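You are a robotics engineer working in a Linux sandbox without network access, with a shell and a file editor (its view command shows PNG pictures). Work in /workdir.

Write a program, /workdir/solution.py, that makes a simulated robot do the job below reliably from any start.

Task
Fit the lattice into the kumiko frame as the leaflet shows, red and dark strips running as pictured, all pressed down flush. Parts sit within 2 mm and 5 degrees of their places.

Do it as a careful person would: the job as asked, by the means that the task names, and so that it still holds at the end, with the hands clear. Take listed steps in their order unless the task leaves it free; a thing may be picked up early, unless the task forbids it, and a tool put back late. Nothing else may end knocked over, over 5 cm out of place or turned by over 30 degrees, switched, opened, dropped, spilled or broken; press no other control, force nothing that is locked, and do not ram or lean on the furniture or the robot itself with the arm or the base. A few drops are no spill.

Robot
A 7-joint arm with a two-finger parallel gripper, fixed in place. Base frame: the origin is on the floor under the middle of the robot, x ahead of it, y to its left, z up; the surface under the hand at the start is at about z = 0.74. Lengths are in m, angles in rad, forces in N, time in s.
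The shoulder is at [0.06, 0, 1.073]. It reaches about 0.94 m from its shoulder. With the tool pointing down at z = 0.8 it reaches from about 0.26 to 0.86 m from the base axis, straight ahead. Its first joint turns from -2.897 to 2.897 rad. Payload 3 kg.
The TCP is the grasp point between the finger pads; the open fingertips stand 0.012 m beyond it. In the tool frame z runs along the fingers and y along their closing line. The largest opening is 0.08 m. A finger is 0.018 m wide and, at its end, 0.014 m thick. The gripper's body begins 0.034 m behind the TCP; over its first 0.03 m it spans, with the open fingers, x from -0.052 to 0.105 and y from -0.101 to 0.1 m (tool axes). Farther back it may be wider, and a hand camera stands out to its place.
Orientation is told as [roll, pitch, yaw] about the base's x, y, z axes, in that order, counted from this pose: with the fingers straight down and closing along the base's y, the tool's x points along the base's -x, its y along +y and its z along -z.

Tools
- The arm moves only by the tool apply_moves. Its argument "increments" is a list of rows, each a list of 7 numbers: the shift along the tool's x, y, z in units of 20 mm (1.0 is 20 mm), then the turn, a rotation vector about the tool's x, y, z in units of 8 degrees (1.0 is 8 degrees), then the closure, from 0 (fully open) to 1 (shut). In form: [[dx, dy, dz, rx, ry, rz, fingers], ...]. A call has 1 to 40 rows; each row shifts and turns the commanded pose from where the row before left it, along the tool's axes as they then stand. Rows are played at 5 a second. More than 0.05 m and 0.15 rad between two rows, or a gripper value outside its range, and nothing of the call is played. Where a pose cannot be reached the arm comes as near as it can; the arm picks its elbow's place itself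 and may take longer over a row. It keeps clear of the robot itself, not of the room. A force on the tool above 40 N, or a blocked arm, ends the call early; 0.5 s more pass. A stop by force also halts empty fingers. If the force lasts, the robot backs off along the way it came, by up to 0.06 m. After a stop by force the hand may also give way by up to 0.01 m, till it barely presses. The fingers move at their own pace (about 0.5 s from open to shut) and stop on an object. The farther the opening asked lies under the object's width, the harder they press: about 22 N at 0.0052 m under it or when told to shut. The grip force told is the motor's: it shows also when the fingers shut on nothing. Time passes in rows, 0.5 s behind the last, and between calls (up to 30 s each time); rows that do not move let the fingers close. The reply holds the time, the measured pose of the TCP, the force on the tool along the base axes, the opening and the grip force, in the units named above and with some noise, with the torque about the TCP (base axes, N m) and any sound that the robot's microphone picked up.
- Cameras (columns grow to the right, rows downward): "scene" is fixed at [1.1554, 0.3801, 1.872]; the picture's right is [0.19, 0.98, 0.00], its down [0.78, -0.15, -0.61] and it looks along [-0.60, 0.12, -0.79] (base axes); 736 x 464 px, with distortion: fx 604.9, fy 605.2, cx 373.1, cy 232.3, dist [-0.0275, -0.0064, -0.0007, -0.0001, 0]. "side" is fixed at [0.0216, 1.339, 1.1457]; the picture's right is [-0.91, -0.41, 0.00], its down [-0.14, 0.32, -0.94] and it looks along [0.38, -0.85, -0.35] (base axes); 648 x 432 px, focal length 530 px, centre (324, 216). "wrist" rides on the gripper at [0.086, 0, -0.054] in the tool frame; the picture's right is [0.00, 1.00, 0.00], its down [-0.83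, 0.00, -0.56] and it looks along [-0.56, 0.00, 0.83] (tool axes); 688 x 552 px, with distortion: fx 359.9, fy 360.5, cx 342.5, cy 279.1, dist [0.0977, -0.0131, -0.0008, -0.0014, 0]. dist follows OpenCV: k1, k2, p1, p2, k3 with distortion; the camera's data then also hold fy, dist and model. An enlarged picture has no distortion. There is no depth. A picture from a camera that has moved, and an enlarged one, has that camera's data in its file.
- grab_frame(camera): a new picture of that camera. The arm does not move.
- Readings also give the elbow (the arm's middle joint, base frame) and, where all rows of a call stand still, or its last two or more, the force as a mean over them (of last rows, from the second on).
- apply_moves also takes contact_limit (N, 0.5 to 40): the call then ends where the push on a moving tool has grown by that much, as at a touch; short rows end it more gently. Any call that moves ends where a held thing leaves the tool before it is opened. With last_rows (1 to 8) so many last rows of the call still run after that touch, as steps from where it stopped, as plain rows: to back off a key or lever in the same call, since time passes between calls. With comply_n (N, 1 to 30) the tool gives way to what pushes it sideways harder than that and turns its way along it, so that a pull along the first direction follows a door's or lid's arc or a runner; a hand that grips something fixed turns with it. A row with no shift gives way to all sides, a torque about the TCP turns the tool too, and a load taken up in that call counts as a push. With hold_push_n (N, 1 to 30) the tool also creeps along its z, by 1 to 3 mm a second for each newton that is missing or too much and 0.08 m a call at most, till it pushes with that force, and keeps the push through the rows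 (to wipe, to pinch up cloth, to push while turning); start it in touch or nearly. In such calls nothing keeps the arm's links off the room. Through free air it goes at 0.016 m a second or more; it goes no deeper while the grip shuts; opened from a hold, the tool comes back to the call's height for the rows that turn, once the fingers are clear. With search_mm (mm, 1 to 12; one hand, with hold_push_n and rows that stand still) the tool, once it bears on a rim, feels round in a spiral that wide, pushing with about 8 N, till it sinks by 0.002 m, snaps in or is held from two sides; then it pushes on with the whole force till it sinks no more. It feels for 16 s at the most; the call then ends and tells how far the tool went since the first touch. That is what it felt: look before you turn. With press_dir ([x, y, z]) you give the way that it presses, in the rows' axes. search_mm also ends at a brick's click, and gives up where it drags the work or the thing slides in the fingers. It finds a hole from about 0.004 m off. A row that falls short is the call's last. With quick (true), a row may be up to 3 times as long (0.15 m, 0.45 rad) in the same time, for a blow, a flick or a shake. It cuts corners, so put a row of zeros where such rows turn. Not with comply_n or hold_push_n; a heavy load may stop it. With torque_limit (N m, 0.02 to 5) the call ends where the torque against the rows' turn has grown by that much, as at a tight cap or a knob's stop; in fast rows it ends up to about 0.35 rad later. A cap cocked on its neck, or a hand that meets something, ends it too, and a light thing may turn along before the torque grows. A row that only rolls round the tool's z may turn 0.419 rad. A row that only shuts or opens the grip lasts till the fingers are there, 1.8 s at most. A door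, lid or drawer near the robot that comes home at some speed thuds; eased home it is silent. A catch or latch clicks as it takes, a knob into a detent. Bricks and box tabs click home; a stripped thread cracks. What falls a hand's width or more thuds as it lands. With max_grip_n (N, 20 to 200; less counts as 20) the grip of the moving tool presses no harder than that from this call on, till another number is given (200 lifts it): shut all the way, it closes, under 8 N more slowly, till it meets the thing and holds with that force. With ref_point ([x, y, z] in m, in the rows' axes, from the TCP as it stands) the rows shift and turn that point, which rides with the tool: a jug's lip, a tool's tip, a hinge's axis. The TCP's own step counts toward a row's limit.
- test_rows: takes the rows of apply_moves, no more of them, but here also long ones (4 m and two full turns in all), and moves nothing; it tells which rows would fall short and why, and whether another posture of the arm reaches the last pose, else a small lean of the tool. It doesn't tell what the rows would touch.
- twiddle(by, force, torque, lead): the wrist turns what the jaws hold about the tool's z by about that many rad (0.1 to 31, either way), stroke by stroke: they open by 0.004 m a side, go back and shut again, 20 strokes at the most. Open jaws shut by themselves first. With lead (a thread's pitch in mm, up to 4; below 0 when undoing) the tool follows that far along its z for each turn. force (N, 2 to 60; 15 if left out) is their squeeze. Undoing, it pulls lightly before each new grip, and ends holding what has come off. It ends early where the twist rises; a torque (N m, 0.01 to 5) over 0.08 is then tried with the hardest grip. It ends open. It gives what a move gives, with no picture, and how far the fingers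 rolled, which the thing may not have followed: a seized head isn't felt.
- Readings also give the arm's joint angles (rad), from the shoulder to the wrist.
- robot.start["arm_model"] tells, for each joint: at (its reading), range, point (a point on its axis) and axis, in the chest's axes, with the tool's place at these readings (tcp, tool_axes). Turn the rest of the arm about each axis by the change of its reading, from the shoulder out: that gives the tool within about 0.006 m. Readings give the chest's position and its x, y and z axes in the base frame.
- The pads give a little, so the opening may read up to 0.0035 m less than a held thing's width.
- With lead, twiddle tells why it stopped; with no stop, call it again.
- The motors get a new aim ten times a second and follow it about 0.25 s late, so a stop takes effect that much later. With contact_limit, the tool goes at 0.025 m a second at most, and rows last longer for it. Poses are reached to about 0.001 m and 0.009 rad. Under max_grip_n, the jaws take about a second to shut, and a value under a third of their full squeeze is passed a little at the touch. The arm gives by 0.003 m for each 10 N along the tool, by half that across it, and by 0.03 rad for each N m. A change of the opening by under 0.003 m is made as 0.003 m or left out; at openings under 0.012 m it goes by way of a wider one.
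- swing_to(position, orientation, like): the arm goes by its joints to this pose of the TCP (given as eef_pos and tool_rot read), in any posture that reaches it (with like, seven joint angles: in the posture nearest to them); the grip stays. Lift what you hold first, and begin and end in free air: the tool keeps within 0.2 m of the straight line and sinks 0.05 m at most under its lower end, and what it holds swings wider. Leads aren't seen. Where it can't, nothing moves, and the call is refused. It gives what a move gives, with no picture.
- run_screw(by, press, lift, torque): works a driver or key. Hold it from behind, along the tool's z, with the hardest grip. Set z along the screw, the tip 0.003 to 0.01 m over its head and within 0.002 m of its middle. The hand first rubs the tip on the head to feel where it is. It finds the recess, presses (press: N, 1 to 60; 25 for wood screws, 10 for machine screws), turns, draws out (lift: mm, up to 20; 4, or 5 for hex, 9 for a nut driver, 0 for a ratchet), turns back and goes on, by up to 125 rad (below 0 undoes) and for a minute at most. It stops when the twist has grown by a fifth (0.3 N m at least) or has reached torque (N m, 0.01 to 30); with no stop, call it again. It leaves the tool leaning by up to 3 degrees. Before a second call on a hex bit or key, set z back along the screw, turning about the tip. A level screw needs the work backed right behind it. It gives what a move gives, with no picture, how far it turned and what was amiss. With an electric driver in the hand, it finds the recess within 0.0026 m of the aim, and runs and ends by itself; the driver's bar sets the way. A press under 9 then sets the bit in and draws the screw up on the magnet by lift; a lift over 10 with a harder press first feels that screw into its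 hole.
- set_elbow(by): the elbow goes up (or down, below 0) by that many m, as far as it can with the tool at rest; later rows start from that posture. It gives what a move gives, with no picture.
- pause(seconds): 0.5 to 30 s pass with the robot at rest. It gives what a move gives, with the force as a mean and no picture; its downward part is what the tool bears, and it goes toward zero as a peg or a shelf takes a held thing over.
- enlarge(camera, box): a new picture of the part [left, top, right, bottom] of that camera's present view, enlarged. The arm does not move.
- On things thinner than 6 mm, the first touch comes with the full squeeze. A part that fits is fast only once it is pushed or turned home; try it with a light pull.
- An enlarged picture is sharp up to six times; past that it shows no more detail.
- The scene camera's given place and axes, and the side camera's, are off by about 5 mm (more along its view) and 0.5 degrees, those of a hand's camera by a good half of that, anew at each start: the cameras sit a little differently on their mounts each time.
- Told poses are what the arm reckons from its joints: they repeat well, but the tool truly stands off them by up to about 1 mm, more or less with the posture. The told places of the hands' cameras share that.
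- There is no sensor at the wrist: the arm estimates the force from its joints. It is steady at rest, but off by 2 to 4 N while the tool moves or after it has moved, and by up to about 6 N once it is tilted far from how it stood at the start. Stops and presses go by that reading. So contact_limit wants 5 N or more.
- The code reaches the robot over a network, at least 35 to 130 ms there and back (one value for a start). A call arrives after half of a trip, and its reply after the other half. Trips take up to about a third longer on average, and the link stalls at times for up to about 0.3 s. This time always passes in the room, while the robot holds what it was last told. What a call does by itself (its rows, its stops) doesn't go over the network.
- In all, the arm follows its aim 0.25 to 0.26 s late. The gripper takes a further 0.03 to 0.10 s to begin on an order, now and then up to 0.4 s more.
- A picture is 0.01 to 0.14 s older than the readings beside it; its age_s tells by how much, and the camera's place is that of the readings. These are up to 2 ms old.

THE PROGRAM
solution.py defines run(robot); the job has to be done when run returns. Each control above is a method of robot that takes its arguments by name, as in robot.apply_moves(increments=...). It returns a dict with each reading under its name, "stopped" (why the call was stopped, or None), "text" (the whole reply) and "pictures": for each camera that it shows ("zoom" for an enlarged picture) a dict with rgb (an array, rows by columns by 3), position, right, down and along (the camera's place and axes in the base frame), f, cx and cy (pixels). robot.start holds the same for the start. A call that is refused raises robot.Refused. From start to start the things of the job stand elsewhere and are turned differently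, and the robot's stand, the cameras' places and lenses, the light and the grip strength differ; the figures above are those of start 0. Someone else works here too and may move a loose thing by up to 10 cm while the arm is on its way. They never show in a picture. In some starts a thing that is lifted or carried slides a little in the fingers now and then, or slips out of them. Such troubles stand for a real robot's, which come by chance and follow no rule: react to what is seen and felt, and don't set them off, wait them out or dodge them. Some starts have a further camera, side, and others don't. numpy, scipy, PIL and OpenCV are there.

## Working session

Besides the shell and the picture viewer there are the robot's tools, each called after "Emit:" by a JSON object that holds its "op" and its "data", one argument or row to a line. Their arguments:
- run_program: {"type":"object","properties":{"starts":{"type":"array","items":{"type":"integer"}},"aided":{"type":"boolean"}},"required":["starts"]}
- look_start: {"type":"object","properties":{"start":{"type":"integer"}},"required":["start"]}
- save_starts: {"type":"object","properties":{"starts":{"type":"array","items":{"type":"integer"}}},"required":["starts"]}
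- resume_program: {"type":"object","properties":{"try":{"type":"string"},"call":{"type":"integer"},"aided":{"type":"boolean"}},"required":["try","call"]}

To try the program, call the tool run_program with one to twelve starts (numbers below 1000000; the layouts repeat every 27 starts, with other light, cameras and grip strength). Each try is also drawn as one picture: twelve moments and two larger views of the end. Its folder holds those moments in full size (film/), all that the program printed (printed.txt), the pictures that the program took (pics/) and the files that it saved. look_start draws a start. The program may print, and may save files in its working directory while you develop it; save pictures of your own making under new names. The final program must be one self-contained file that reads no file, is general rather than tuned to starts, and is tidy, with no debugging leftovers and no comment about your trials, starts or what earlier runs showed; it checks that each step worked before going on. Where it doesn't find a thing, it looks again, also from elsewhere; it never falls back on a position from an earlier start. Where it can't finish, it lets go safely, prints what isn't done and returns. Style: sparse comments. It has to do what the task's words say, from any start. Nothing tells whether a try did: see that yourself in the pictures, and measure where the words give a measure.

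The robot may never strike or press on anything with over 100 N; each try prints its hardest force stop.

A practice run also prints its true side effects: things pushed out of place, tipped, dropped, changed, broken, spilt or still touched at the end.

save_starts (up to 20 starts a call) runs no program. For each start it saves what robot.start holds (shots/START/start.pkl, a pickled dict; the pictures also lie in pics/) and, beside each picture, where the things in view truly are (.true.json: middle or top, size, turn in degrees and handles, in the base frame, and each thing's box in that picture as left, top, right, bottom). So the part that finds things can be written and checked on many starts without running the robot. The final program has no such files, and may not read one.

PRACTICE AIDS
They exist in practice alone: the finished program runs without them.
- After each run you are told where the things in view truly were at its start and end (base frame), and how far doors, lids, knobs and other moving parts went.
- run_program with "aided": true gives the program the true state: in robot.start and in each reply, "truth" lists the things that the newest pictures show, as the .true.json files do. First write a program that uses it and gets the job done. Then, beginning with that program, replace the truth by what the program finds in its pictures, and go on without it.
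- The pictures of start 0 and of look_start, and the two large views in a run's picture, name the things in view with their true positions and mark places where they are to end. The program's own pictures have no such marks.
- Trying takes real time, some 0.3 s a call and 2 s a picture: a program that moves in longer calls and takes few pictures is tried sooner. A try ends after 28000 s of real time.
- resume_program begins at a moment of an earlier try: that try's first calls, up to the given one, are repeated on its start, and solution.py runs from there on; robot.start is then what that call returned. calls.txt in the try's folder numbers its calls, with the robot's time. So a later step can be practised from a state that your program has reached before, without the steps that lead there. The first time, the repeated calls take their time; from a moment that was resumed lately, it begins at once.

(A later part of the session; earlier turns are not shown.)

```bash
cd /workdir/dev; cat m5_parts.py m6_room.py
```

```text
def part_edges(kind, spacing, notches):
    """The edges of a part; without notches, their places are left out at the top and the bottom."""
    a, b, c, p = kind.length / 2, kind.thick / 2, HEIGHT / 2, kind.point
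    half = [(a - p, -b), (a, 0), (a - p, b)] if p else [(a, -b), (a, b)]
    ring = np.array([(sign * x, sign * y, 0) for sign in (1, -1) for x, y in half])
    normals = unit(np.cross(np.roll(ring, -1, 0) - ring, Z))
    cuts = [n + s * (b + PLAY) for n in kind.notches for s in (-1, 1)]
    segments = []
    for start, end, normal, before in zip(ring, np.roll(ring, -1, 0), normals, np.roll(normals, 1, 0)):
        segments.append((start - 0.85 * c * Z, start + 0.85 * c * Z, normal, before))
        for side in (-1, 1):
            stops = [start, end]
            if abs(normal[1]) > 0.9 and (side == kind.notch_side or not notches):
                stops = [np.array([x, start[1], 0]) for x in (p - a, *cuts, a - p)]
            segments += [(s + side * c * Z, e + side * c * Z, normal, side * Z) for s, e in zip(stops[::2], stops[1::2])]
    if notches:
        top = kind.notch_side * Z
        for x, wall in zip(cuts, itertools.cycle((X, -X))):
            segments.append((x * X - 0.8 * b * Y + c * top, x * X + 0.8 * b * Y + c * top, top, wall))
            segments += [(x * X + s * b * Y + 0.1 * c * top, x * X + s * b * Y + 0.9 * c * top, s * Y, s * Y) for s in (-1, 1)]
    return Edges(segments, spacing)


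OUTLINES = {kind: part_edges(kind, 3.5 * MM, False) for kind in KINDS}
DETAILS = {kind: part_edges(kind, 2 * MM, True) for kind in KINDS}
TIPS = {kind: picked(edges, abs(edges.at[:, 0]) > kind.length / 2 - kind.point - 0.3 * MM)
        for kind in KINDS for edges in [part_edges(kind, 1.5 * MM, False)]}


class Part:
    def __init__(self, kind, pose, quality=1.0):
        self.kind, self.pose, self.quality = kind, pose, quality

    @property
    def half(self):
        return np.array([self.kind.length, self.kind.thick, HEIGHT]) / 2

    @property
    def box(self):
        return self.pose, self.half

    @property
    def tilt(self):
        return np.arccos(np.clip(self.pose.R[2, 2], -1, 1))

    @property
    def inverted(self):
        return self.tilt > 135 * DEG

    def may_be(self, kind):
        """A part that seems to stand upside down may well be its sibling kind, upright."""
        return self.kind is kind or self.inverted and self.kind.point == kind.point

    def spine(self, count=9):
        return self.pose.out(np.linspace(-1, 1, count)[:, None] * self.half[0] * X)

    def overlaps(self, other):
        return any(np.mean(Boxes([a.box]).distances(b.spine()) < 9 * MM) > 0.5 for a, b in ((self, other), (other, self)))


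def stands(part):
    """True where the part's thickness lies about level, so that it can be taken by its faces."""
    return abs(part.pose.R[2, 1]) < 0.55


def half_rise(part):
    return HEIGHT / 2 if stands(part) else part.half[1]


def lying(pose):
    """The roll, in quarter turns, with which a part would come to rest."""
    return Pose(R=turn(X * round(np.arctan2(pose.R[2, 1], pose.R[2, 2]) / (90 * DEG)) * 90 * DEG))


def levelled(part, kit):
    """The part's pose if it lay level on the highest surface under it."""
    floor = kit.p[2] + floor_level(kit.into(part.spine()[1:-1])).max()
    return level((*part.pose.p[:2], floor + half_rise(part)), part.pose.yaw) @ lying(part.pose)


def floor_level(points):
    """Height of the bare furniture under points, both in kit axes."""
    u, v = abs(points[..., 0]), points[..., 1]
    on_mat = (u < MAT_HALF[0]) & (abs(v - MAT_SHIFT) < MAT_HALF[1])
    on_frame = (u < FRAME_HALF[0]) & (abs(v) < FRAME_HALF[1])
    inside = np.maximum(u, abs(v)) < OPENING_HALF
    return np.select([inside, on_frame, on_mat], [-HEIGHT, 0, MAT_Z], TABLE_Z)


def ramp(values, low, high):
    return np.clip((values - low) / (high - low), 0, 1)


def against_ground(view, own, region, palest=np.inf):
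    """Hues less those of the bare surface that fills the region."""
    small, inside = own[::4, ::4], region[::4, ::4]
    if inside.sum() < 20:
        return np.zeros_like(own)
    ground = typical = np.median(small[inside], 0)
    width = 0.003 * view.f[0] / (view.pose.p[2] - ROUGH_TOP - MAT_Z)
    for tolerance in (2, 1.3, 1):
        bare = inside & (np.linalg.norm((small - ground) / (0.07, 0.1, 0.3), axis=-1) < tolerance)
        bare &= (small - ground) @ PALENESS < palest
        sums = cv2.GaussianBlur(np.dstack([small, 1 + 0 * bare]).astype(np.float32) * bare[..., None], (0, 0), width)
        ground = (sums[..., :3] + 0.002 * typical) / (sums[..., 3:] + 0.002)
    return own - cv2.resize(ground, tuple(view.size))


def mark_foreground(view, mat, table, paper, wood):
    """Stores how much each pixel looks like a bar and like a strip; on wood a bar can't be told."""
    own = hues(view.smooth).astype(np.float32)
    clear = (view.hidden == 0) & ~wood
    rg, gb, light = np.moveaxis(against_ground(view, own, mat & clear & ~paper), -1, 0)
    on_mat = ramp(rg + 0.15 * np.maximum(light, 0), 0.08, 0.26)
    off_table = against_ground(view, own, table & clear, 0.05)
    rg, gb, light = np.moveaxis(off_table, -1, 0)
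    on_table = ramp(np.hypot(rg + 0.2 * light, gb + 0.25 * light) + 0.3 * np.maximum(light, 0), 0.07, 0.15)
    on_table = np.maximum(on_table, ramp(off_table @ PALENESS, 0.035, 0.08))
    rg, gb, light = np.moveaxis(against_ground(view, own, paper & clear), -1, 0)
    on_paper = ramp(rg + gb + 0.15 * np.minimum(light, 0), 0.06, 0.22)
    either = np.minimum(on_mat, on_table).astype(np.float32)
    width = int(2.2 * MM * view.f[0] / (view.pose.p[2] - ROUGH_TOP - MAT_Z)) * 2 + 1
    either = cv2.morphologyEx(either, cv2.MORPH_OPEN, cv2.getStructuringElement(cv2.MORPH_ELLIPSE, (width, width)))
    standing_out = np.select([paper, mat, table], [on_paper, on_mat, on_table], either)
    stained = ramp(own[..., 0] - 0.6 * own[..., 1], 0.04, 0.16)
    view.bars = np.where(wood, np.nan, standing_out).astype(np.float32)
    view.strips = np.where(wood, stained, standing_out).astype(np.float32)
    view.telling = (~wood | (stained > 0.5)).astype(np.float32)


def solid_spots(views, kit, centre, half):
    """Places, in kit axes, that stand out in every view that shows them."""
    cell = 2 * MM
    flat = plane_grid(Pose(centre * (1, 1, 0)), *(np.arange(-h, h, cell) for h in half))
    floor = floor_level(flat)
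    best = np.zeros(floor.shape)
    for rise in (3 * MM, 7 * MM, 12 * MM, 18 * MM):
        points = kit.out(flat + (floor + rise)[..., None] * Z)
        total, seen = 0, 0
        for view in views:
            pixels = view.project(points)
            weight = view.shows(pixels) * sample(view.telling, pixels) * (view.pixel_size(points) < 1.6 * MM)
            total, seen = total + weight * sample(view.strips, pixels), seen + weight
        best = np.maximum(best, (seen > 1.5) * total / np.maximum(seen, 1))
    return flat[best > 0.72][:, :2]


def straight_runs(spots):
    """Splits a cloud of spots into straight stretches: (middle, yaw, length)."""
    while len(spots) > 30:
        best = []
        for yaw in np.arange(0, 180, 2) * DEG:
            along, across = (spots @ turn(Z * yaw)[:2, :2]).T
            lanes = np.round(across / (4 * MM)).astype(int)
            counts = np.bincount(lanes - lanes.min())
            for lane in np.argsort(counts)[-3:] + lanes.min():
                members = np.flatnonzero(lanes == lane)
                members = members[np.argsort(along[members])]
                run = max(np.split(members, np.flatnonzero(np.diff(along[members]) > 0.012) + 1), key=len)
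                if len(run) > len(best):
                    best = run
        if len(best) < 25:
            return
        for _ in range(3):
            middle = spots[best].mean(0)
            way = np.linalg.svd(spots[best] - middle, full_matrices=False)[2][0]
            along, across = (spots - middle) @ way, (spots - middle) @ (-way[1], way[0])
            low, high = along[best].min(), along[best].max()
            best = np.flatnonzero((abs(across) < 9 * MM) & (along > low - 3 * MM) & (along < high + 3 * MM))
        yield middle + way * (low + high) / 2, np.arctan2(way[1], way[0]), high - low
        spots = np.delete(spots, best, 0)


def sight_of(view, edges, image, pose, kit):
    """A sight of a part's edges, without those that lie hidden behind the mat's edge."""
    at, eye = kit.into(pose.out(edges.at)), kit.into(view.pose.p)
    crossing = at + (eye - at) * (MAT_Z - at[:, 2:]) / (eye[2] - at[:, 2:])
    return Sight(view, picked(edges, (at[:, 2] > MAT_Z - 3 * MM) | (floor_level(crossing) == TABLE_Z)), image)


def fit_part(views, kit, kind, pose):
    near = [view for view in views if view.pixel_size(pose.p) < 1.6 * MM
            and view.shows(view.project(Part(kind, pose).spine())).any()]
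    if len(near) < 2:
        return Part(kind, pose, 0.0)
    sights = [sight_of(view, edges[kind], view.strips if kind.point else view.bars, pose, kit)
              for edges in (OUTLINES, TIPS) for view in near]
    pose, counts = fit_body(sights, pose, [0.008, 0.005, 0.005, 0.3, 0.1, 0.1], np.array([7, 5, 3.5, 2.5, 1.5, 1.2]) * MM)
    outline, tips = np.split(counts, 2)
    return Part(kind, pose, 0.7 * share(outline) + 0.3 * share(tips))


def sharpen(part, views, kit):
    """Refines a part's pose by all its edges."""
    sights = [sight_of(view, DETAILS[part.kind], view.smooth, part.pose, kit)
              for view in views if view.pixel_size(part.pose.p) < 1.3 * MM]
    if len(sights) < 2:
        return part
    pose, counts = fit_body(sights, part.pose, [0.002, 0.002, 0.002, 0.15, 0.03, 0.03], np.array([2, 1.5, 1, 0.7]) * MM)
    return Part(part.kind, pose, (part.quality + share(counts)) / 2)


def face_colours(part, views, along, height):
    """Colours on the side of the part that each view faces, with how squarely it is seen."""
    for view in views:
        eye = unit(part.pose.into(view.pose.p))
        points = part.pose.out([(x, np.sign(eye[1]) * part.half[1], height) for x in along])
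        pixels = view.project(points)
        if view.shows(pixels).all():
            yield sample(view.smooth, pixels), abs(eye[1]) / view.pixel_size(points[0]) * MM


def colour_of(part, views):
    """Red, dark or pale, by the part's uppermost face."""
    up = part.pose.R[2] * (0, 1, 1)
    face = np.sign(up) * part.half * (abs(up) == abs(up).max())
    points = part.pose.out(np.array([-0.7, -0.55, 0.55, 0.7])[:, None] * part.half * X + face)
    seen = np.concatenate([(hues(sample(view.smooth, pixels)) - (0, 0, view.white))[view.shows(pixels)]
                           for view in views for pixels in [view.project(points)]])
    rg, gb, light = np.median(seen, 0) if len(seen) else (0, 0, 0)
    return "red" if rg > 0.46 else "dark" if 2 * (rg - 0.6 * gb) - light > 0.45 else "pale"


def notch_side(part, views):
    """Above zero where the notches show at the part's +z, below zero where at its -z."""
    evidence = 0
    for side, notch in itertools.product((-1, 1), part.kind.notches):
        for colours, weight in face_colours(part, views, notch + np.array([-7, 0, 7]) * MM, side * 4.5 * MM):
            evidence += side * weight * np.linalg.norm(np.log(colours + 8).T @ (0.5, -1, 0.5))
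    return evidence


def guesses(kit, kind, middle, yaw, length):
    """Poses in which a part of this kind could make a stretch."""
    spare = abs(kind.length - length) / 2
    for shift in (0,) if spare < 6 * MM else (-spare, spare):
        line = level((*middle, 0), yaw) @ Pose(X * shift)
        floor = floor_level(Part(kind, line).spine(7)[1:-1])
        for roll, rise in ((0, HEIGHT / 2), (90 * DEG, kind.thick / 2)):
            for base in {floor.max(), floor.mean()}:
                yield kit @ line @ Pose(Z * (base + rise), turn(X * roll))


def plausibility(part, length):
    """A part is likely to lie on a face rather than between two, and to be as long as its stretch."""
    propped = abs(part.pose.R[2, 1] * part.pose.R[2, 2])
    return part.quality - 0.3 * propped - 10 * min(abs(part.kind.length + 4 * MM - length), 0.014)


def identified(part, views):
    """Tells red from dark, and turns the part over if its notches clearly say so."""
    if part.kind.point:
        part.kind = {"red": RED, "dark": DARK}.get(colour_of(part, views), part.kind)
    lean = 0.6 * part.pose.R[2, 2]
    if notch_side(part, views) * part.kind.notch_side + lean < 0:
        part.pose = part.pose @ Pose(R=turn(X * np.pi))
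    return part


def settled(part, kit):
    """A part that seems all but level is level."""
    flat = levelled(part, kit)
    sag = flat.p[2] - part.spine(2)[:, 2]
    if abs(sag.mean()) < 3.5 * MM and np.ptp(sag) < 4.5 * MM and np.linalg.norm(turn_of(flat.R.T @ part.pose.R)) < 12 * DEG:
        part.pose = flat.shifted(-Z * sag.mean() / 2)
    return part


def find_parts(views, kit, centre, half):
    """The parts that lie within half of centre (kit axes), from views with their foreground marked."""
    found = []
    for stretch in straight_runs(solid_spots(views, kit, centre, half)):
        length = stretch[2]
        if length < 0.035:
            continue
        for kinds in ((RED,),) * int(length < 0.12) + ((LONG, SHORT),):
            options = [max((fit_part(views, kit, kind, pose) for pose in guesses(kit, kind, *stretch)),
                           key=lambda part: plausibility(part, length)) for kind in kinds]
            options = [identified(sharpen(identified(part, views), views, kit), views) for part in options
                       if part.quality > 0.35 and (colour_of(part, views) == "pale") == (part.kind.colour == "pale")]
            if options:
                notches = np.array([notch_side(part, views) * part.kind.notch_side for part in options])
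                merits = [plausibility(part, length) - 0.1 * part.inverted for part in options]
                found.append(settled(options[np.argmax(merits + 0.4 * notches / (abs(notches).max() + 0.3))], kit))
                break
    parts = []
    for part in sorted(found, key=lambda p: -p.quality):
        if not any(part.overlaps(other) for other in parts):
            parts.append(part)
    return parts
def whiteness(rgb):
    rg, gb, light = np.moveaxis(hues(rgb), -1, 0)
    return (rg > -0.17) & (rg + gb < 0.3) & (light > np.log(70))


def leaflet_face(foot):
    return foot @ Pose(R=turn(X * (90 * DEG - LEAFLET_LEAN)))


def leaflet_foot(kit):
    return kit @ Pose([0, MAT_SHIFT + MAT_HALF[1] + 0.018, TABLE_Z])


def share_white(views, points):
    """For each row of points, the share of their sightings that is white."""
    white, seen = 0, 0
    for view in views:
        pixels = view.project(points)
        shown = view.shows(pixels)
        white = white + (whiteness(sample(view.smooth, pixels)) & shown).sum(-1)
        seen = seen + shown.sum(-1)
    return white / (seen + 10)


def face_leaflet(views, kit):
    """The kit, turned so that v points to the leaflet."""
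    def score(pose):
        sheet = plane_grid(leaflet_face(leaflet_foot(pose)), np.linspace(-0.19, 0.19, 30), np.linspace(0.02, 0.29, 20))
        return sum(share_white([view], sheet.reshape(-1, 3)) for view in views)

    return max((kit, kit @ level((0, 0, 0), np.pi)), key=score)


def find_leaflet(views, foot):
    """Refines the leaflet's place by its white border."""
    def border(inset):
        side = np.linspace(0.01, LEAFLET_SLOPE - 0.01, 20)
        lines = [np.c_[0 * side + s * (LEAFLET_HALF - inset), side, 0 * side] for s in (-1, 1)]
        across = np.linspace(-0.2, 0.2, 40)
        return np.concatenate(lines + [np.c_[across, 0 * across + inset, 0 * across]])

    for shift, swing, count in ((0.12, 0.2, 8), (0.02, 0.04, 4), (0.006, 0.012, 3)):
        steps = np.linspace(-1, 1, 2 * count + 1)
        options = [foot @ level((a * shift, b * shift, 0), c * swing) for a, b, c in itertools.product(steps, repeat=3)]
        inner, outer = (np.array([leaflet_face(o).out(points) for o in options])
                        for points in (border(s * max(shift / count, 4 * MM)) for s in (1, -1)))
        foot = options[np.argmax(share_white(views, inner) - share_white(views, outer))]
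    return foot


HAND = Boxes(HAND_BLOCKS)


def margins(pose, carried, obstacles):
    """Room to spare for the fingers with what they carry, then the hand, then the arm."""
    yield carried.gaps(pose, obstacles).min()
    yield HAND.gaps(pose, obstacles).min() - 3 * MM
    centres, radii = arm_balls(pose)
    yield (obstacles.distances(centres).min(1) - radii).min() - 6 * MM


def clear(pose, carried, obstacles, need):
    return all(margin >= least for margin, least in zip(margins(pose, carried, obstacles), np.broadcast_to(need, 3)))


class Room:
    """What is known to stand where, and how the hand gets around it."""

    def __init__(self, arm):
        self.arm = arm
        self.kit = self.leaflet = None
        self.loose, self.fitted = [], []

    def fixtures(self):
        rim = FRAME_HALF + 0.011
        boxes = [block((-2, -2, TABLE_Z - 0.2), (2, 2, TABLE_Z), self.kit),
                 block((*-MAT_HALF, TABLE_Z), (*MAT_HALF, MAT_Z), self.kit @ Pose(Y * MAT_SHIFT)),
                 block((-LEAFLET_HALF - 0.004, -0.002, -0.006), (LEAFLET_HALF + 0.004, LEAFLET_SLOPE + 0.004, 0.003),
                       leaflet_face(self.leaflet)),
                 block((-LEAFLET_HALF, 0.14, 0), (LEAFLET_HALF, 0.2, 0.24), self.leaflet),
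                 block((*-FRAME_HALF, MAT_Z), (*FRAME_HALF, -HEIGHT), self.kit)]
        for out, along, outer, _ in frame_sides():
            wide = along * (along[:2] @ FRAME_HALF)
            boxes.append(block(OPENING_HALF * out - wide + MAT_Z * Z, outer * out + wide, self.kit))
        for signs in itertools.product((-1, 1), repeat=2):
            boxes.append(block((*(rim - 0.05) * signs, MAT_Z), (*rim * signs, -9 * MM), self.kit))
        return boxes

    def obstacles(self, but=None):
        return Boxes(self.fixtures() + [part.box for part in self.loose + self.fitted if part is not but])

    def travel(self, goal, load=None, stride=0.04, rest=0):
        """Goes to goal by a low, free way; load is the held part's box in the hand's axes."""
        arm, obstacles = self.arm, self.obstacles()
        carried = Boxes(finger_blocks(max(arm.gap, arm.opening)) + ([load] if load else []))
        at_start, at_goal = (np.array(list(margins(end, carried, obstacles))) - np.array([0.5, 1, 3]) * MM for end in (arm.aim, goal))
        reach = min(spare_reach(arm.aim), 0) - 1 * MM

        def raised(pose, height):
            return pose.shifted(Z * max(self.kit.p[2] + height - pose.p[2], 0))

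        def upright(pose):
            return hand(pose.p, heading(pose))

        def drawn_in(pose):
            u, v, z = self.kit.into(pose.p)
            p = self.kit.out([u, min(v, -0.02), z])
            out = (p - SHOULDER) * (1, 1, 0)
            return Pose(p - out * max(1 - 0.68 / np.linalg.norm(out), 0), pose.R)

        def free(way, need):
            poses = [pose for a, b in zip(way, way[1:]) for pose in glide(a, b, 0.015)]
            return all(spare_reach(pose) > reach for pose in poses) and all(clear(pose, carried, obstacles, need) for pose in poses)

        for wish, height in itertools.product(np.array([(6, 12, 30), (5, 5, 8), (2, 2, 0)]) * MM, (0.03, 0.06, 0.13, 0.2, 0.3)):
            a, b = raised(arm.aim, height), raised(goal, height)
            need = np.clip(np.minimum(at_start, at_goal), (0, 0, -6 * MM), wish)
            if not free([arm.aim, a], np.minimum(need, at_start)):
                continue
            for middle in ([], [drawn_in(a), drawn_in(b)], [upright(drawn_in(a)), upright(drawn_in(b))]):
                way = [a, *middle, b, goal]
                if free(way, need):
                    arm.raise_elbow()
                    way = [pose for last, pose in zip([arm.aim] + way, way) if distance(last, pose) > 1e-6]
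                    if not arm.go(*way, stride=stride, rest=rest):
                        raise Trouble(f"stopped on the way: {arm.stopped}")
                    return arm.raise_elbow()
        raise Trouble("no free way for the hand")

    def viewpoint(self, eye, targets, spread):
        """A free hand pose with the camera near eye and all targets in view, clear of the fingers."""
        obstacles, fingers = self.obstacles(), Boxes(finger_blocks(FULL_GAP))
        now = heading(self.arm.aim)
        options = []
        for pull, yaw, pitch in itertools.product((0, 0.04, 0.08, 0.14), now + np.arange(12) * 30 * DEG, (0, 12, 23, 34)):
            R = hand((0, 0, 0), yaw, pitch * DEG).R
            pose = Pose(eye - pull * unit((eye - SHOULDER) * (1, 1, 0)) - R @ CAMERA.p, R)
            x, y, z = (pose @ CAMERA).into(targets).T
            if np.all((abs(x) < 1.4 * spread * z) & (y > (-0.1 - spread) * z) & (y < min(spread - 0.1, 0.27) * z)):
                options.append((abs(heading(pose) - now) + 40 * pull + 0.01 * pitch, pose))
        for _, pose in sorted(options, key=lambda option: option[0]):
            if spare_reach(pose) > 0.012 and clear(pose, fingers, obstacles, (0.015, 0.02, 0.035)):
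                return pose
        return None

    def view(self, eye, targets, spread=0.54):
        pose = self.viewpoint(eye, targets, spread)
        if pose is None:
            return []
        self.travel(pose, rest=1)
        return [self.arm.picture()]

    def locate(self):
        """Finds the kit and the leaflet, and how the wrist camera sits."""
        arm = self.arm
        arm.grip(FULL_GAP)
        arm.go(arm.aim.shifted(Z * max(1.08 - arm.aim.p[2], 0.005)))
        picture = arm.robot.grab_frame(camera="scene")["pictures"]["scene"]
        scene = View(picture, gains=balancing_gains(View(picture), (0.5, 0.1), 0.75))
        hint = find_kit(scene, (0.5, 0.1), 0.75)
        spots = [] if hint is None else [hint.p]
        spots += [SHOULDER + 0.6 * turn(Z * a * DEG) @ X for a in (0, 40, -40, 80, -80)]
        for spot in spots:
            pose = hand((*spot[:2], 1.08), bearing(spot), 25 * DEG)
            arm.go(pose.shifted(0.03 * pose.R[:, 2] * (1, 1, 0)), rest=1)
            picture = arm.robot.grab_frame(camera="wrist")["pictures"]["wrist"]
            arm.gains = balancing_gains(View(picture), spot, 0.4)
            first = arm.framed(picture)
            kit = find_kit(first, spot, 0.4)
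            if kit is not None:
                break
        else:
            raise Trouble("the frame is not in view")
        self.kit = face_leaflet([scene, first], kit)
        self.leaflet = leaflet_foot(self.kit)
        views = [first]
        for angle, pitch, height in ((-1, 0, 0.13), (0, 34, 0.14), (0.8, 0, 0.12), (2.6, 0, 0.13)):
            self.travel(hand(self.kit.p + Z * height, bearing(self.kit.p) + angle, pitch * DEG), rest=1)
            views.append(arm.picture())
        self.kit, arm.mount, quality = calibrate(views, self.kit)
        if quality < 0.6:
            raise Trouble("the frame's edges are not found")
        for view in views:
            view.pose = view.told.nudged(arm.mount)
        return views

    def sweep(self, side):
        """Views from above that cover the mat and its surroundings; side (1 or -1) picks one of two rounds."""
        stops = [(0.42, 0.06), (0.3, -0.1), (0.17, 0.08), (0, -0.1), (-0.17, 0.08), (-0.3, -0.1), (-0.42, 0.06)]
        if self.kit.into(self.arm.aim.p)[0] < 0:
            stops.reverse()
        views = []
        for u, v in stops:
            views += self.view(self.kit.out([u, side * v, 0.3]), self.kit.out([0.95 * u, 0.5 * side * v, MAT_Z]), 0.2)
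        return views

    def circle(self, part):
        """Three close views of the whole part."""
        along, views = turn(Z * part.pose.yaw), []
        ends = part.pose.out(np.array([-X, X]) * (part.half[0] + 0.012))
        for x, y in ((-0.02, -0.06), (0.05, 0), (-0.02, 0.06)):
            for height in (0.13, 0.17, 0.22) if part.kind.point else (0.19, 0.25, 0.3):
                view = self.view(part.pose.p + along @ (x, y, height), ends)
                views += view
                if view:
                    break
        return views

    def search(self, views, centre, half):
        """The loose parts in the views."""
        found = find_parts([self.prepare(view) for view in views], self.kit, centre, half)
        return [part for part in found if not any(np.linalg.norm(part.pose.p - done.pose.p) < 3 * MM
                                                  and abs(part.pose.R[:, 0] @ done.pose.R[:, 0]) > 0.99 for done in self.fitted)]

    def prepare(self, view):
        """Marks what the leaflet hides and what stands out in a view."""
        _, mat, sheet, prop, panel, *oak = self.fixtures()
        view.hide([sheet, prop], 4 * MM)
        top = mat[0] @ Pose(Z * mat[1][2]), (mat[1] - 3 * MM) * (1, 1, 0)
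        label = block((*LABEL[0], MAT_Z), (*LABEL[1], MAT_Z), self.kit)
        wood = view.covered(oak + [label] + [part.box for part in self.fitted], 1.5 * MM)
        view.hide([part.box for part in self.fitted if part.kind.point], 1 * MM)
        mark_foreground(view, view.covered([top]), ~view.covered([mat], 3 * MM), view.covered([panel]), wood)
        return view
```

```bash
cd /workdir/dev; cat m7_grasp.py m8_hold.py
```

```text
Pinch = namedtuple("Pinch", "pose gap held across roomy")
PAD = np.array([(x, 0, z) for x in np.linspace(-8.5, 8.5, 18) for z in np.linspace(-5.5, 11.5, 18)]) * MM
ENDS, FACES, EDGES = range(3)
SHUT = Boxes(finger_blocks(0))


def pad_contact(part, held, across):
    """Square millimetres of each pad that bear on a part held in this pose."""
    if across != ENDS:
        return np.all(abs(held.into(PAD)) <= part.half, 1).sum()
    band = part.half * (2, 0.4, 1)
    return 2 * min(np.all(abs(held.into(PAD + side * part.half[0] * Y)) <= band, 1).sum() for side in (-1, 1))


def pinch(part, obstacles, depth, across, side, offset=0.0, pitch=0.0, roll=0.0, twist=0.0):
    """A grip along one of the part's axes, or None; with roll or twist the closing fingers turn the part."""
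    closing = side * part.pose.R[:, across]
    down = unit(closing[2] * closing - Z)
    along = np.cross(closing, down)
    swing = turn(Z * twist) @ turn(along * roll)
    R = swing @ np.stack([along, closing, down], 1) @ turn(Y * pitch)
    grip = part.pose.p + offset * along
    toe = np.array([np.clip(-R[2, 0] * 0.08, -FINGER_HALF, FINGER_HALF), 0, TIP])
    pose = Pose(grip + down * (depth - half_rise(part)) - R @ toe + 0.45 * toe[0] * along, R)
    if spare_reach(pose) < 1.5 * MM:
        return None
    width = (2 * part.half[across] + 2 * FINGER_HALF * np.sin(abs(twist))) / np.cos(twist) + HEIGHT * np.sin(abs(roll))
    turns = twist and across != ENDS
    after = part.pose if across == ENDS else Pose(grip - swing @ (offset * along), swing @ part.pose.R)
    for roomy, spare, rise in itertools.product((True, False), (10 * MM, 5 * MM), np.array([0, 0.8, 1.6, 2.6, 4, 5.5]) * MM):
        raised, gap = pose.shifted(Z * rise), min(width + spare, FULL_GAP)
        held = raised.inverse() @ after
        if pad_contact(part, held, across) < 14:
            continue
        fingers, need = Boxes(finger_blocks(gap, roomy * 1.5 * MM)), np.array([0.6, 0.6 + 3 * roomy, 15 * roomy]) * MM
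        if all(clear(step, fingers, obstacles, need) for step in (raised.shifted(Z * 0.7 * MM), backed(raised, 0.02))):
            swept = [Pose(grip, turn(Z * twist * t)) @ part.pose.shifted(-grip) for t in (0.33, 0.67, 1)]
            return None if turns and not slides_free(part, swept, obstacles) else Pinch(raised, gap, held, across, roomy)
    return None


def slides_free(part, poses, obstacles):
    body = Boxes([(Pose(), part.half)])
    return all(body.gaps(pose.shifted(Z * 2.5 * MM), obstacles).min() > 0.5 * MM for pose in poses)


def square_pinches(part, obstacles):
    """Grips from straight above that suit for fitting; a bar's end comes to lie under the camera."""
    if part.tilt > 5 * DEG:
        return []
    offset = 0 if part.kind.point else part.half[0] - 0.075
    depth = 7.5 * MM if part.kind is DARK else 8.5 * MM
    options = [pinch(part, obstacles, depth, FACES, side, offset) for side in (1, -1)]
    return [p for p in options if p and p.roomy and p.held.p[2] < TIP - depth + HEIGHT / 2 + 1 * MM]


def flat_pinches(part, obstacles):
    """Grips from straight above across the middle of a part that lies flat."""
    if abs(part.pose.R[2, 1]) < np.cos(5 * DEG):
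        return []
    options = [pinch(part, obstacles, part.kind.thick, EDGES, side) for side in (1, -1)]
    return [p for p in options if p and p.roomy and p.held.p[2] < TIP - part.half[1] + 1.2 * MM]


def any_pinches(part, obstacles, daring):
    """Grips, the plainest first; daring 0 keeps the hand near upright, 1 leans it far, 2 squeezes in, 3 twists."""
    pitches = np.array([0, -8, 8, -15, 15, -20, 22, -24, 30, 35, 40, 46] if daring else [0, -15, 15]) * DEG
    rolls = np.array([0, -9, 9, -18, 18][:5 if daring else 3] if stands(part) else [0]) * DEG
    twists = np.array([0, -20, 20, -40, 40] if daring > 2 else [0]) * DEG
    offsets = np.linspace(-1, 1, 9 if daring and not part.kind.point else 5) * (part.half[0] - 0.014)
    options = list(itertools.product([FACES if stands(part) else EDGES], (1, -1), offsets, pitches, rolls, twists))
    if part.kind.point:
        offsets = np.array([0] if stands(part) else [0, -3, 3, -6, 6]) * MM
        options += itertools.product([ENDS], (1, -1), offsets, pitches, [0], twists / 4)

    def awkward(option):
        across, _, offset, pitch, roll, twist = option
        weight = 4 if across == ENDS else 1
        return 0.6 * (across == ENDS) + abs(pitch) + 2 * abs(roll) + weight * (8 * abs(offset) + 2 * abs(twist))

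    tight = []
    for option in sorted(options, key=awkward):
        found = pinch(part, obstacles, 10.5 * MM if stands(part) else part.kind.thick, *option)
        if found:
            found.pose.dbg = option
            if found.roomy:
                yield found
            else:
                tight.append(found)
    if daring > 1:
        yield from tight


TIP_CORNERS = np.array([(x, y, TIP) for x in (-FINGER_HALF, FINGER_HALF) for y in (-0.014, 0.014)])
Shove = namedtuple("Shove", "start shift end on_top")


def can_move(start, shift, obstacles):
    path = [start.shifted(Z * 0.025)] + [start.shifted(t * shift) for t in (0, 0.33, 0.67, 1)]
    return all(spare_reach(step) > 1.5 * MM and clear(step, SHUT, obstacles, np.array([1, 3, 8]) * MM) for step in path)


def pushers(part, contact, way):
    """Poses of the shut fingers behind a point on the part."""
    body = Boxes([part.box])
    bottom = part.pose.p[2] + part.pose.R[2, 0] * part.pose.into(contact)[0] - half_rise(part)
    leans = [(0, 0), (-12, 0), (12, 0), (0, 12), (0, -12), (-20, 0), (22, 0), (0, 20), (0, -20), (32, 0)]
    for rise, (pitch, roll), quarter in itertools.product((1.5 * MM, 4 * MM)[:1 + stands(part)], leans, range(4)):
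        R = hand((0, 0, 0), part.pose.yaw + quarter * 90 * DEG, pitch * DEG, roll * DEG).R
        corners = TIP_CORNERS @ R.T
        start = Pose(np.r_[contact[:2] - corners.mean(0)[:2], bottom + rise - corners[:, 2].min()], R)
        while SHUT.gaps(start, body).min() < 3 * MM:
            start = start.shifted(-way * MM)
        yield start


def draggers(part, way):
    """Poses of the shut fingertips on top of the part, ahead of its middle."""
    ahead = part.pose.R[:, 0] @ way
    yaws = (0, 180, 90, 270) if stands(part) else (0, 180, 90, 270, 30, 150, -30, 210, 60, 120, -60)
    for lean, along, yaw in itertools.product((0, 12, 22, 30, 38), (0.35, 0.65), yaws):
        contact = part.pose.out(X * along * ahead * part.half[0]) + Z * half_rise(part)
        R = turn(Z * bearing(contact)) @ turn(Y * -lean * DEG) @ hand((0, 0, 0), yaw * DEG).R
        corners = TIP_CORNERS @ R.T
        yield Pose(contact - corners[corners[:, 2] < corners[:, 2].min() + 0.1 * MM].mean(0), R)


def possible_shoves(room, part):
    """Pushes and drags that the hand can make; a push beside the middle, by lever, turns the part."""
    obstacles, flat = room.obstacles(but=part), levelled(part, room.kit)
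    along = turn(Z * flat.yaw) @ X
    moves = [(0, 0), (90, 0), (90, -0.75), (90, 0.75)] + [(15, 0), (-15, 0)] * (not stands(part))
    for far, (angle, lever), sign in itertools.product((0.025, 0.04, 0.06, 0.09), moves, (-1, 1)):
        way, arm = sign * turn(Z * angle * DEG) @ along, lever * part.half[0]
        steps = far * np.linspace(0.25, 1, 4)
        poses = [flat.shifted(way * step) for step in steps]
        if lever:
            radius = np.copysign(np.hypot(arm, part.half[0]), arm)
            pivot = flat.p + (arm - radius) * along
            poses = [Pose(pivot, turn(Z * np.arctan(sign * step / radius))) @ flat.shifted(-pivot) for step in steps]
            if far > 0.55 * abs(radius):
                continue
        ground = floor_level(room.kit.into([flat.p, poses[-1].p]))
        if ground[1] < ground[0] or not slides_free(part, poses, obstacles):
            continue
        options = []
        if angle in (0, 90):
            contact = flat.p + arm * along - (angle == 0) * part.half[0] * way
            options += [Shove(start, way * (far + 3 * MM), poses[-1], False) for start in pushers(part, contact, way)]
        if not lever and (angle == 0 or not stands(part)):
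            options += [Shove(start, way * far, poses[-1], True) for start in draggers(part, way)]
        yield from itertools.islice((shove for shove in options if can_move(shove.start, shove.shift, obstacles)), 1)


def shoves(room, part):
    """The pushes and drags after which the part can be gripped, those that lead to plain grips first."""
    obstacles = room.obstacles(but=part)
    for daring, options in enumerate(itertools.tee(possible_shoves(room, part), 3)):
        yield from (shove for shove in options if any(any_pinches(Part(part.kind, shove.end), obstacles, daring)))
FINE = {kind: part_edges(kind, 0.7 * MM, True) for kind in KINDS}


def held_edges(part, camera):
    """Groups of a held part's edges that the camera sees past the fingers; both poses are in the hand's axes."""
    edges = FINE[part.kind]
    at, way = part.pose.out(edges.at), abs(unit(edges.step))
    facing = (np.einsum("nkj,nj->nk", edges.faces, unit(part.pose.into(camera.p) - edges.at)) > 0).any(1)
    ahead, on_top = at[:, 0] > 0.016, edges.at[:, 2] > HEIGHT / 2 - 0.3 * MM
    at_end, sparse = abs(edges.at[:, 0]) > part.half[0] - 3 * MM, np.arange(len(at)) % 3 == 0
    across = way[:, 1] > 0.5
    sides = sparse & ((way[:, 0] > 0.9) & (ahead | on_top & (at[:, 0] < -0.04)) | (way[:, 2] > 0.9) & at_end & ahead)
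    foot = ahead & across & at_end & ~on_top
    tops = across & on_top & (ahead | (abs(edges.at[:, 1]) < 1.7 * MM))
    return [picked(edges, keep & facing) for keep in (sides, foot, tops)]


def support(views, edges, pose, shifts):
    """For each shift of a body, how clearly its edges show in the views."""
    total, count = 0, 1
    for view in views:
        at = pose.out(edges.at) + shifts[:, None]
        pixels = view.project(at)
        along = view.project(at[0] + edges.step @ pose.R.T) - pixels[0]
        step = unit(along[:, ::-1] * (1, -1) + 1e-9) * np.maximum(0.2 * MM / view.pixel_size(at[0]), 1)[:, None]
        a, b = (np.sqrt(sample(view.smooth, pixels + side * step)) for side in (1, -1))
        seen = view.shows(pixels)
        total, count = total + (np.tanh(np.linalg.norm(a - b, axis=-1)) * seen).sum(1), count + seen.sum(1)
    return total / count


def unmasked(view):
    view = copy.copy(view)
    view.hidden = 0 * view.hidden
    return view


def fit_held(views, part):
    """Where a part that rests level sits in the hand, and how well that fits the views."""
    tcp = views[0].tcp
    camera = tcp.inverse() @ views[0].pose
    bare = [unmasked(view) for view in views]
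    best = Part(part.kind, part.pose, 0.0)
    for slid in (0, -4, 4, -8, 8, -12, 12):
        shifts = plane_grid(Pose(R=tcp.R), (slid + np.arange(-2.2, 2.3, 0.2)) * MM, np.arange(-2.4, 2.5, 0.2) * MM).reshape(-1, 3)
        options = []
        for roll in (0, -0.025, 0.025, -0.05, 0.05, -0.075, 0.075):
            rolled = Part(part.kind, part.pose @ Pose(R=turn(X * roll)))
            score = np.prod([support(bare, edges, tcp @ rolled.pose, shifts) for edges in held_edges(rolled, camera)], 0)
            options.append((score.max() * (1 - abs(roll)), rolled.pose.shifted(shifts[score.argmax()] @ tcp.R)))
        guess = Part(part.kind, max(options, key=lambda option: option[0])[1])
        sights = [Sight(view, edges, view.smooth) for edges in held_edges(guess, camera) for view in bare]
        pose, counts = fit_body(sights, tcp @ guess.pose, [0.0005, 0.0005, 0.0001, 0.015, 0.005, 0.002], np.array([0.5, 0.4, 0.4]) * MM)
        quality = min(share(group) for group in np.split(counts, 3)) - 0.01 * abs(slid)
        if quality > best.quality:
            best = Part(part.kind, tcp.inverse() @ pose, quality)
        if best.quality > 0.65:
            break
    return best


def shows_fitted(view, part):
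    """Whether the view shows the top of such a part in this pose."""
    edges = OUTLINES[part.kind]
    sights = [Sight(view, picked(edges, edges.at[:, 2] > HEIGHT / 2 - 0.3 * MM), view.smooth)]
    pose, counts = fit_body(sights, part.pose, [0.001, 0.001, 0.0003, 0.005, 0.005, 0.01], np.array([2, 1.3, 0.9, 0.7]) * MM)
    print('   shows', part.kind.name, counts, colour_of(Part(part.kind, pose), [view]), np.round(part.pose.into(pose.p) * 1e3, 1))
    return share(counts) > 0.6 and colour_of(Part(part.kind, pose), [view]) == part.kind.colour


def fit_frame(views, kit, bars):
    sights = [Sight(view, frame_rim(bars), view.smooth) for view in views]
    kit, counts = fit_body(sights, kit, [0.002, 0.002, 0.001, 0.003, 0.003, 0.01], np.array([2.5, 1.8, 1, 0.7, 0.5]) * MM)
    return kit, share(counts)
```

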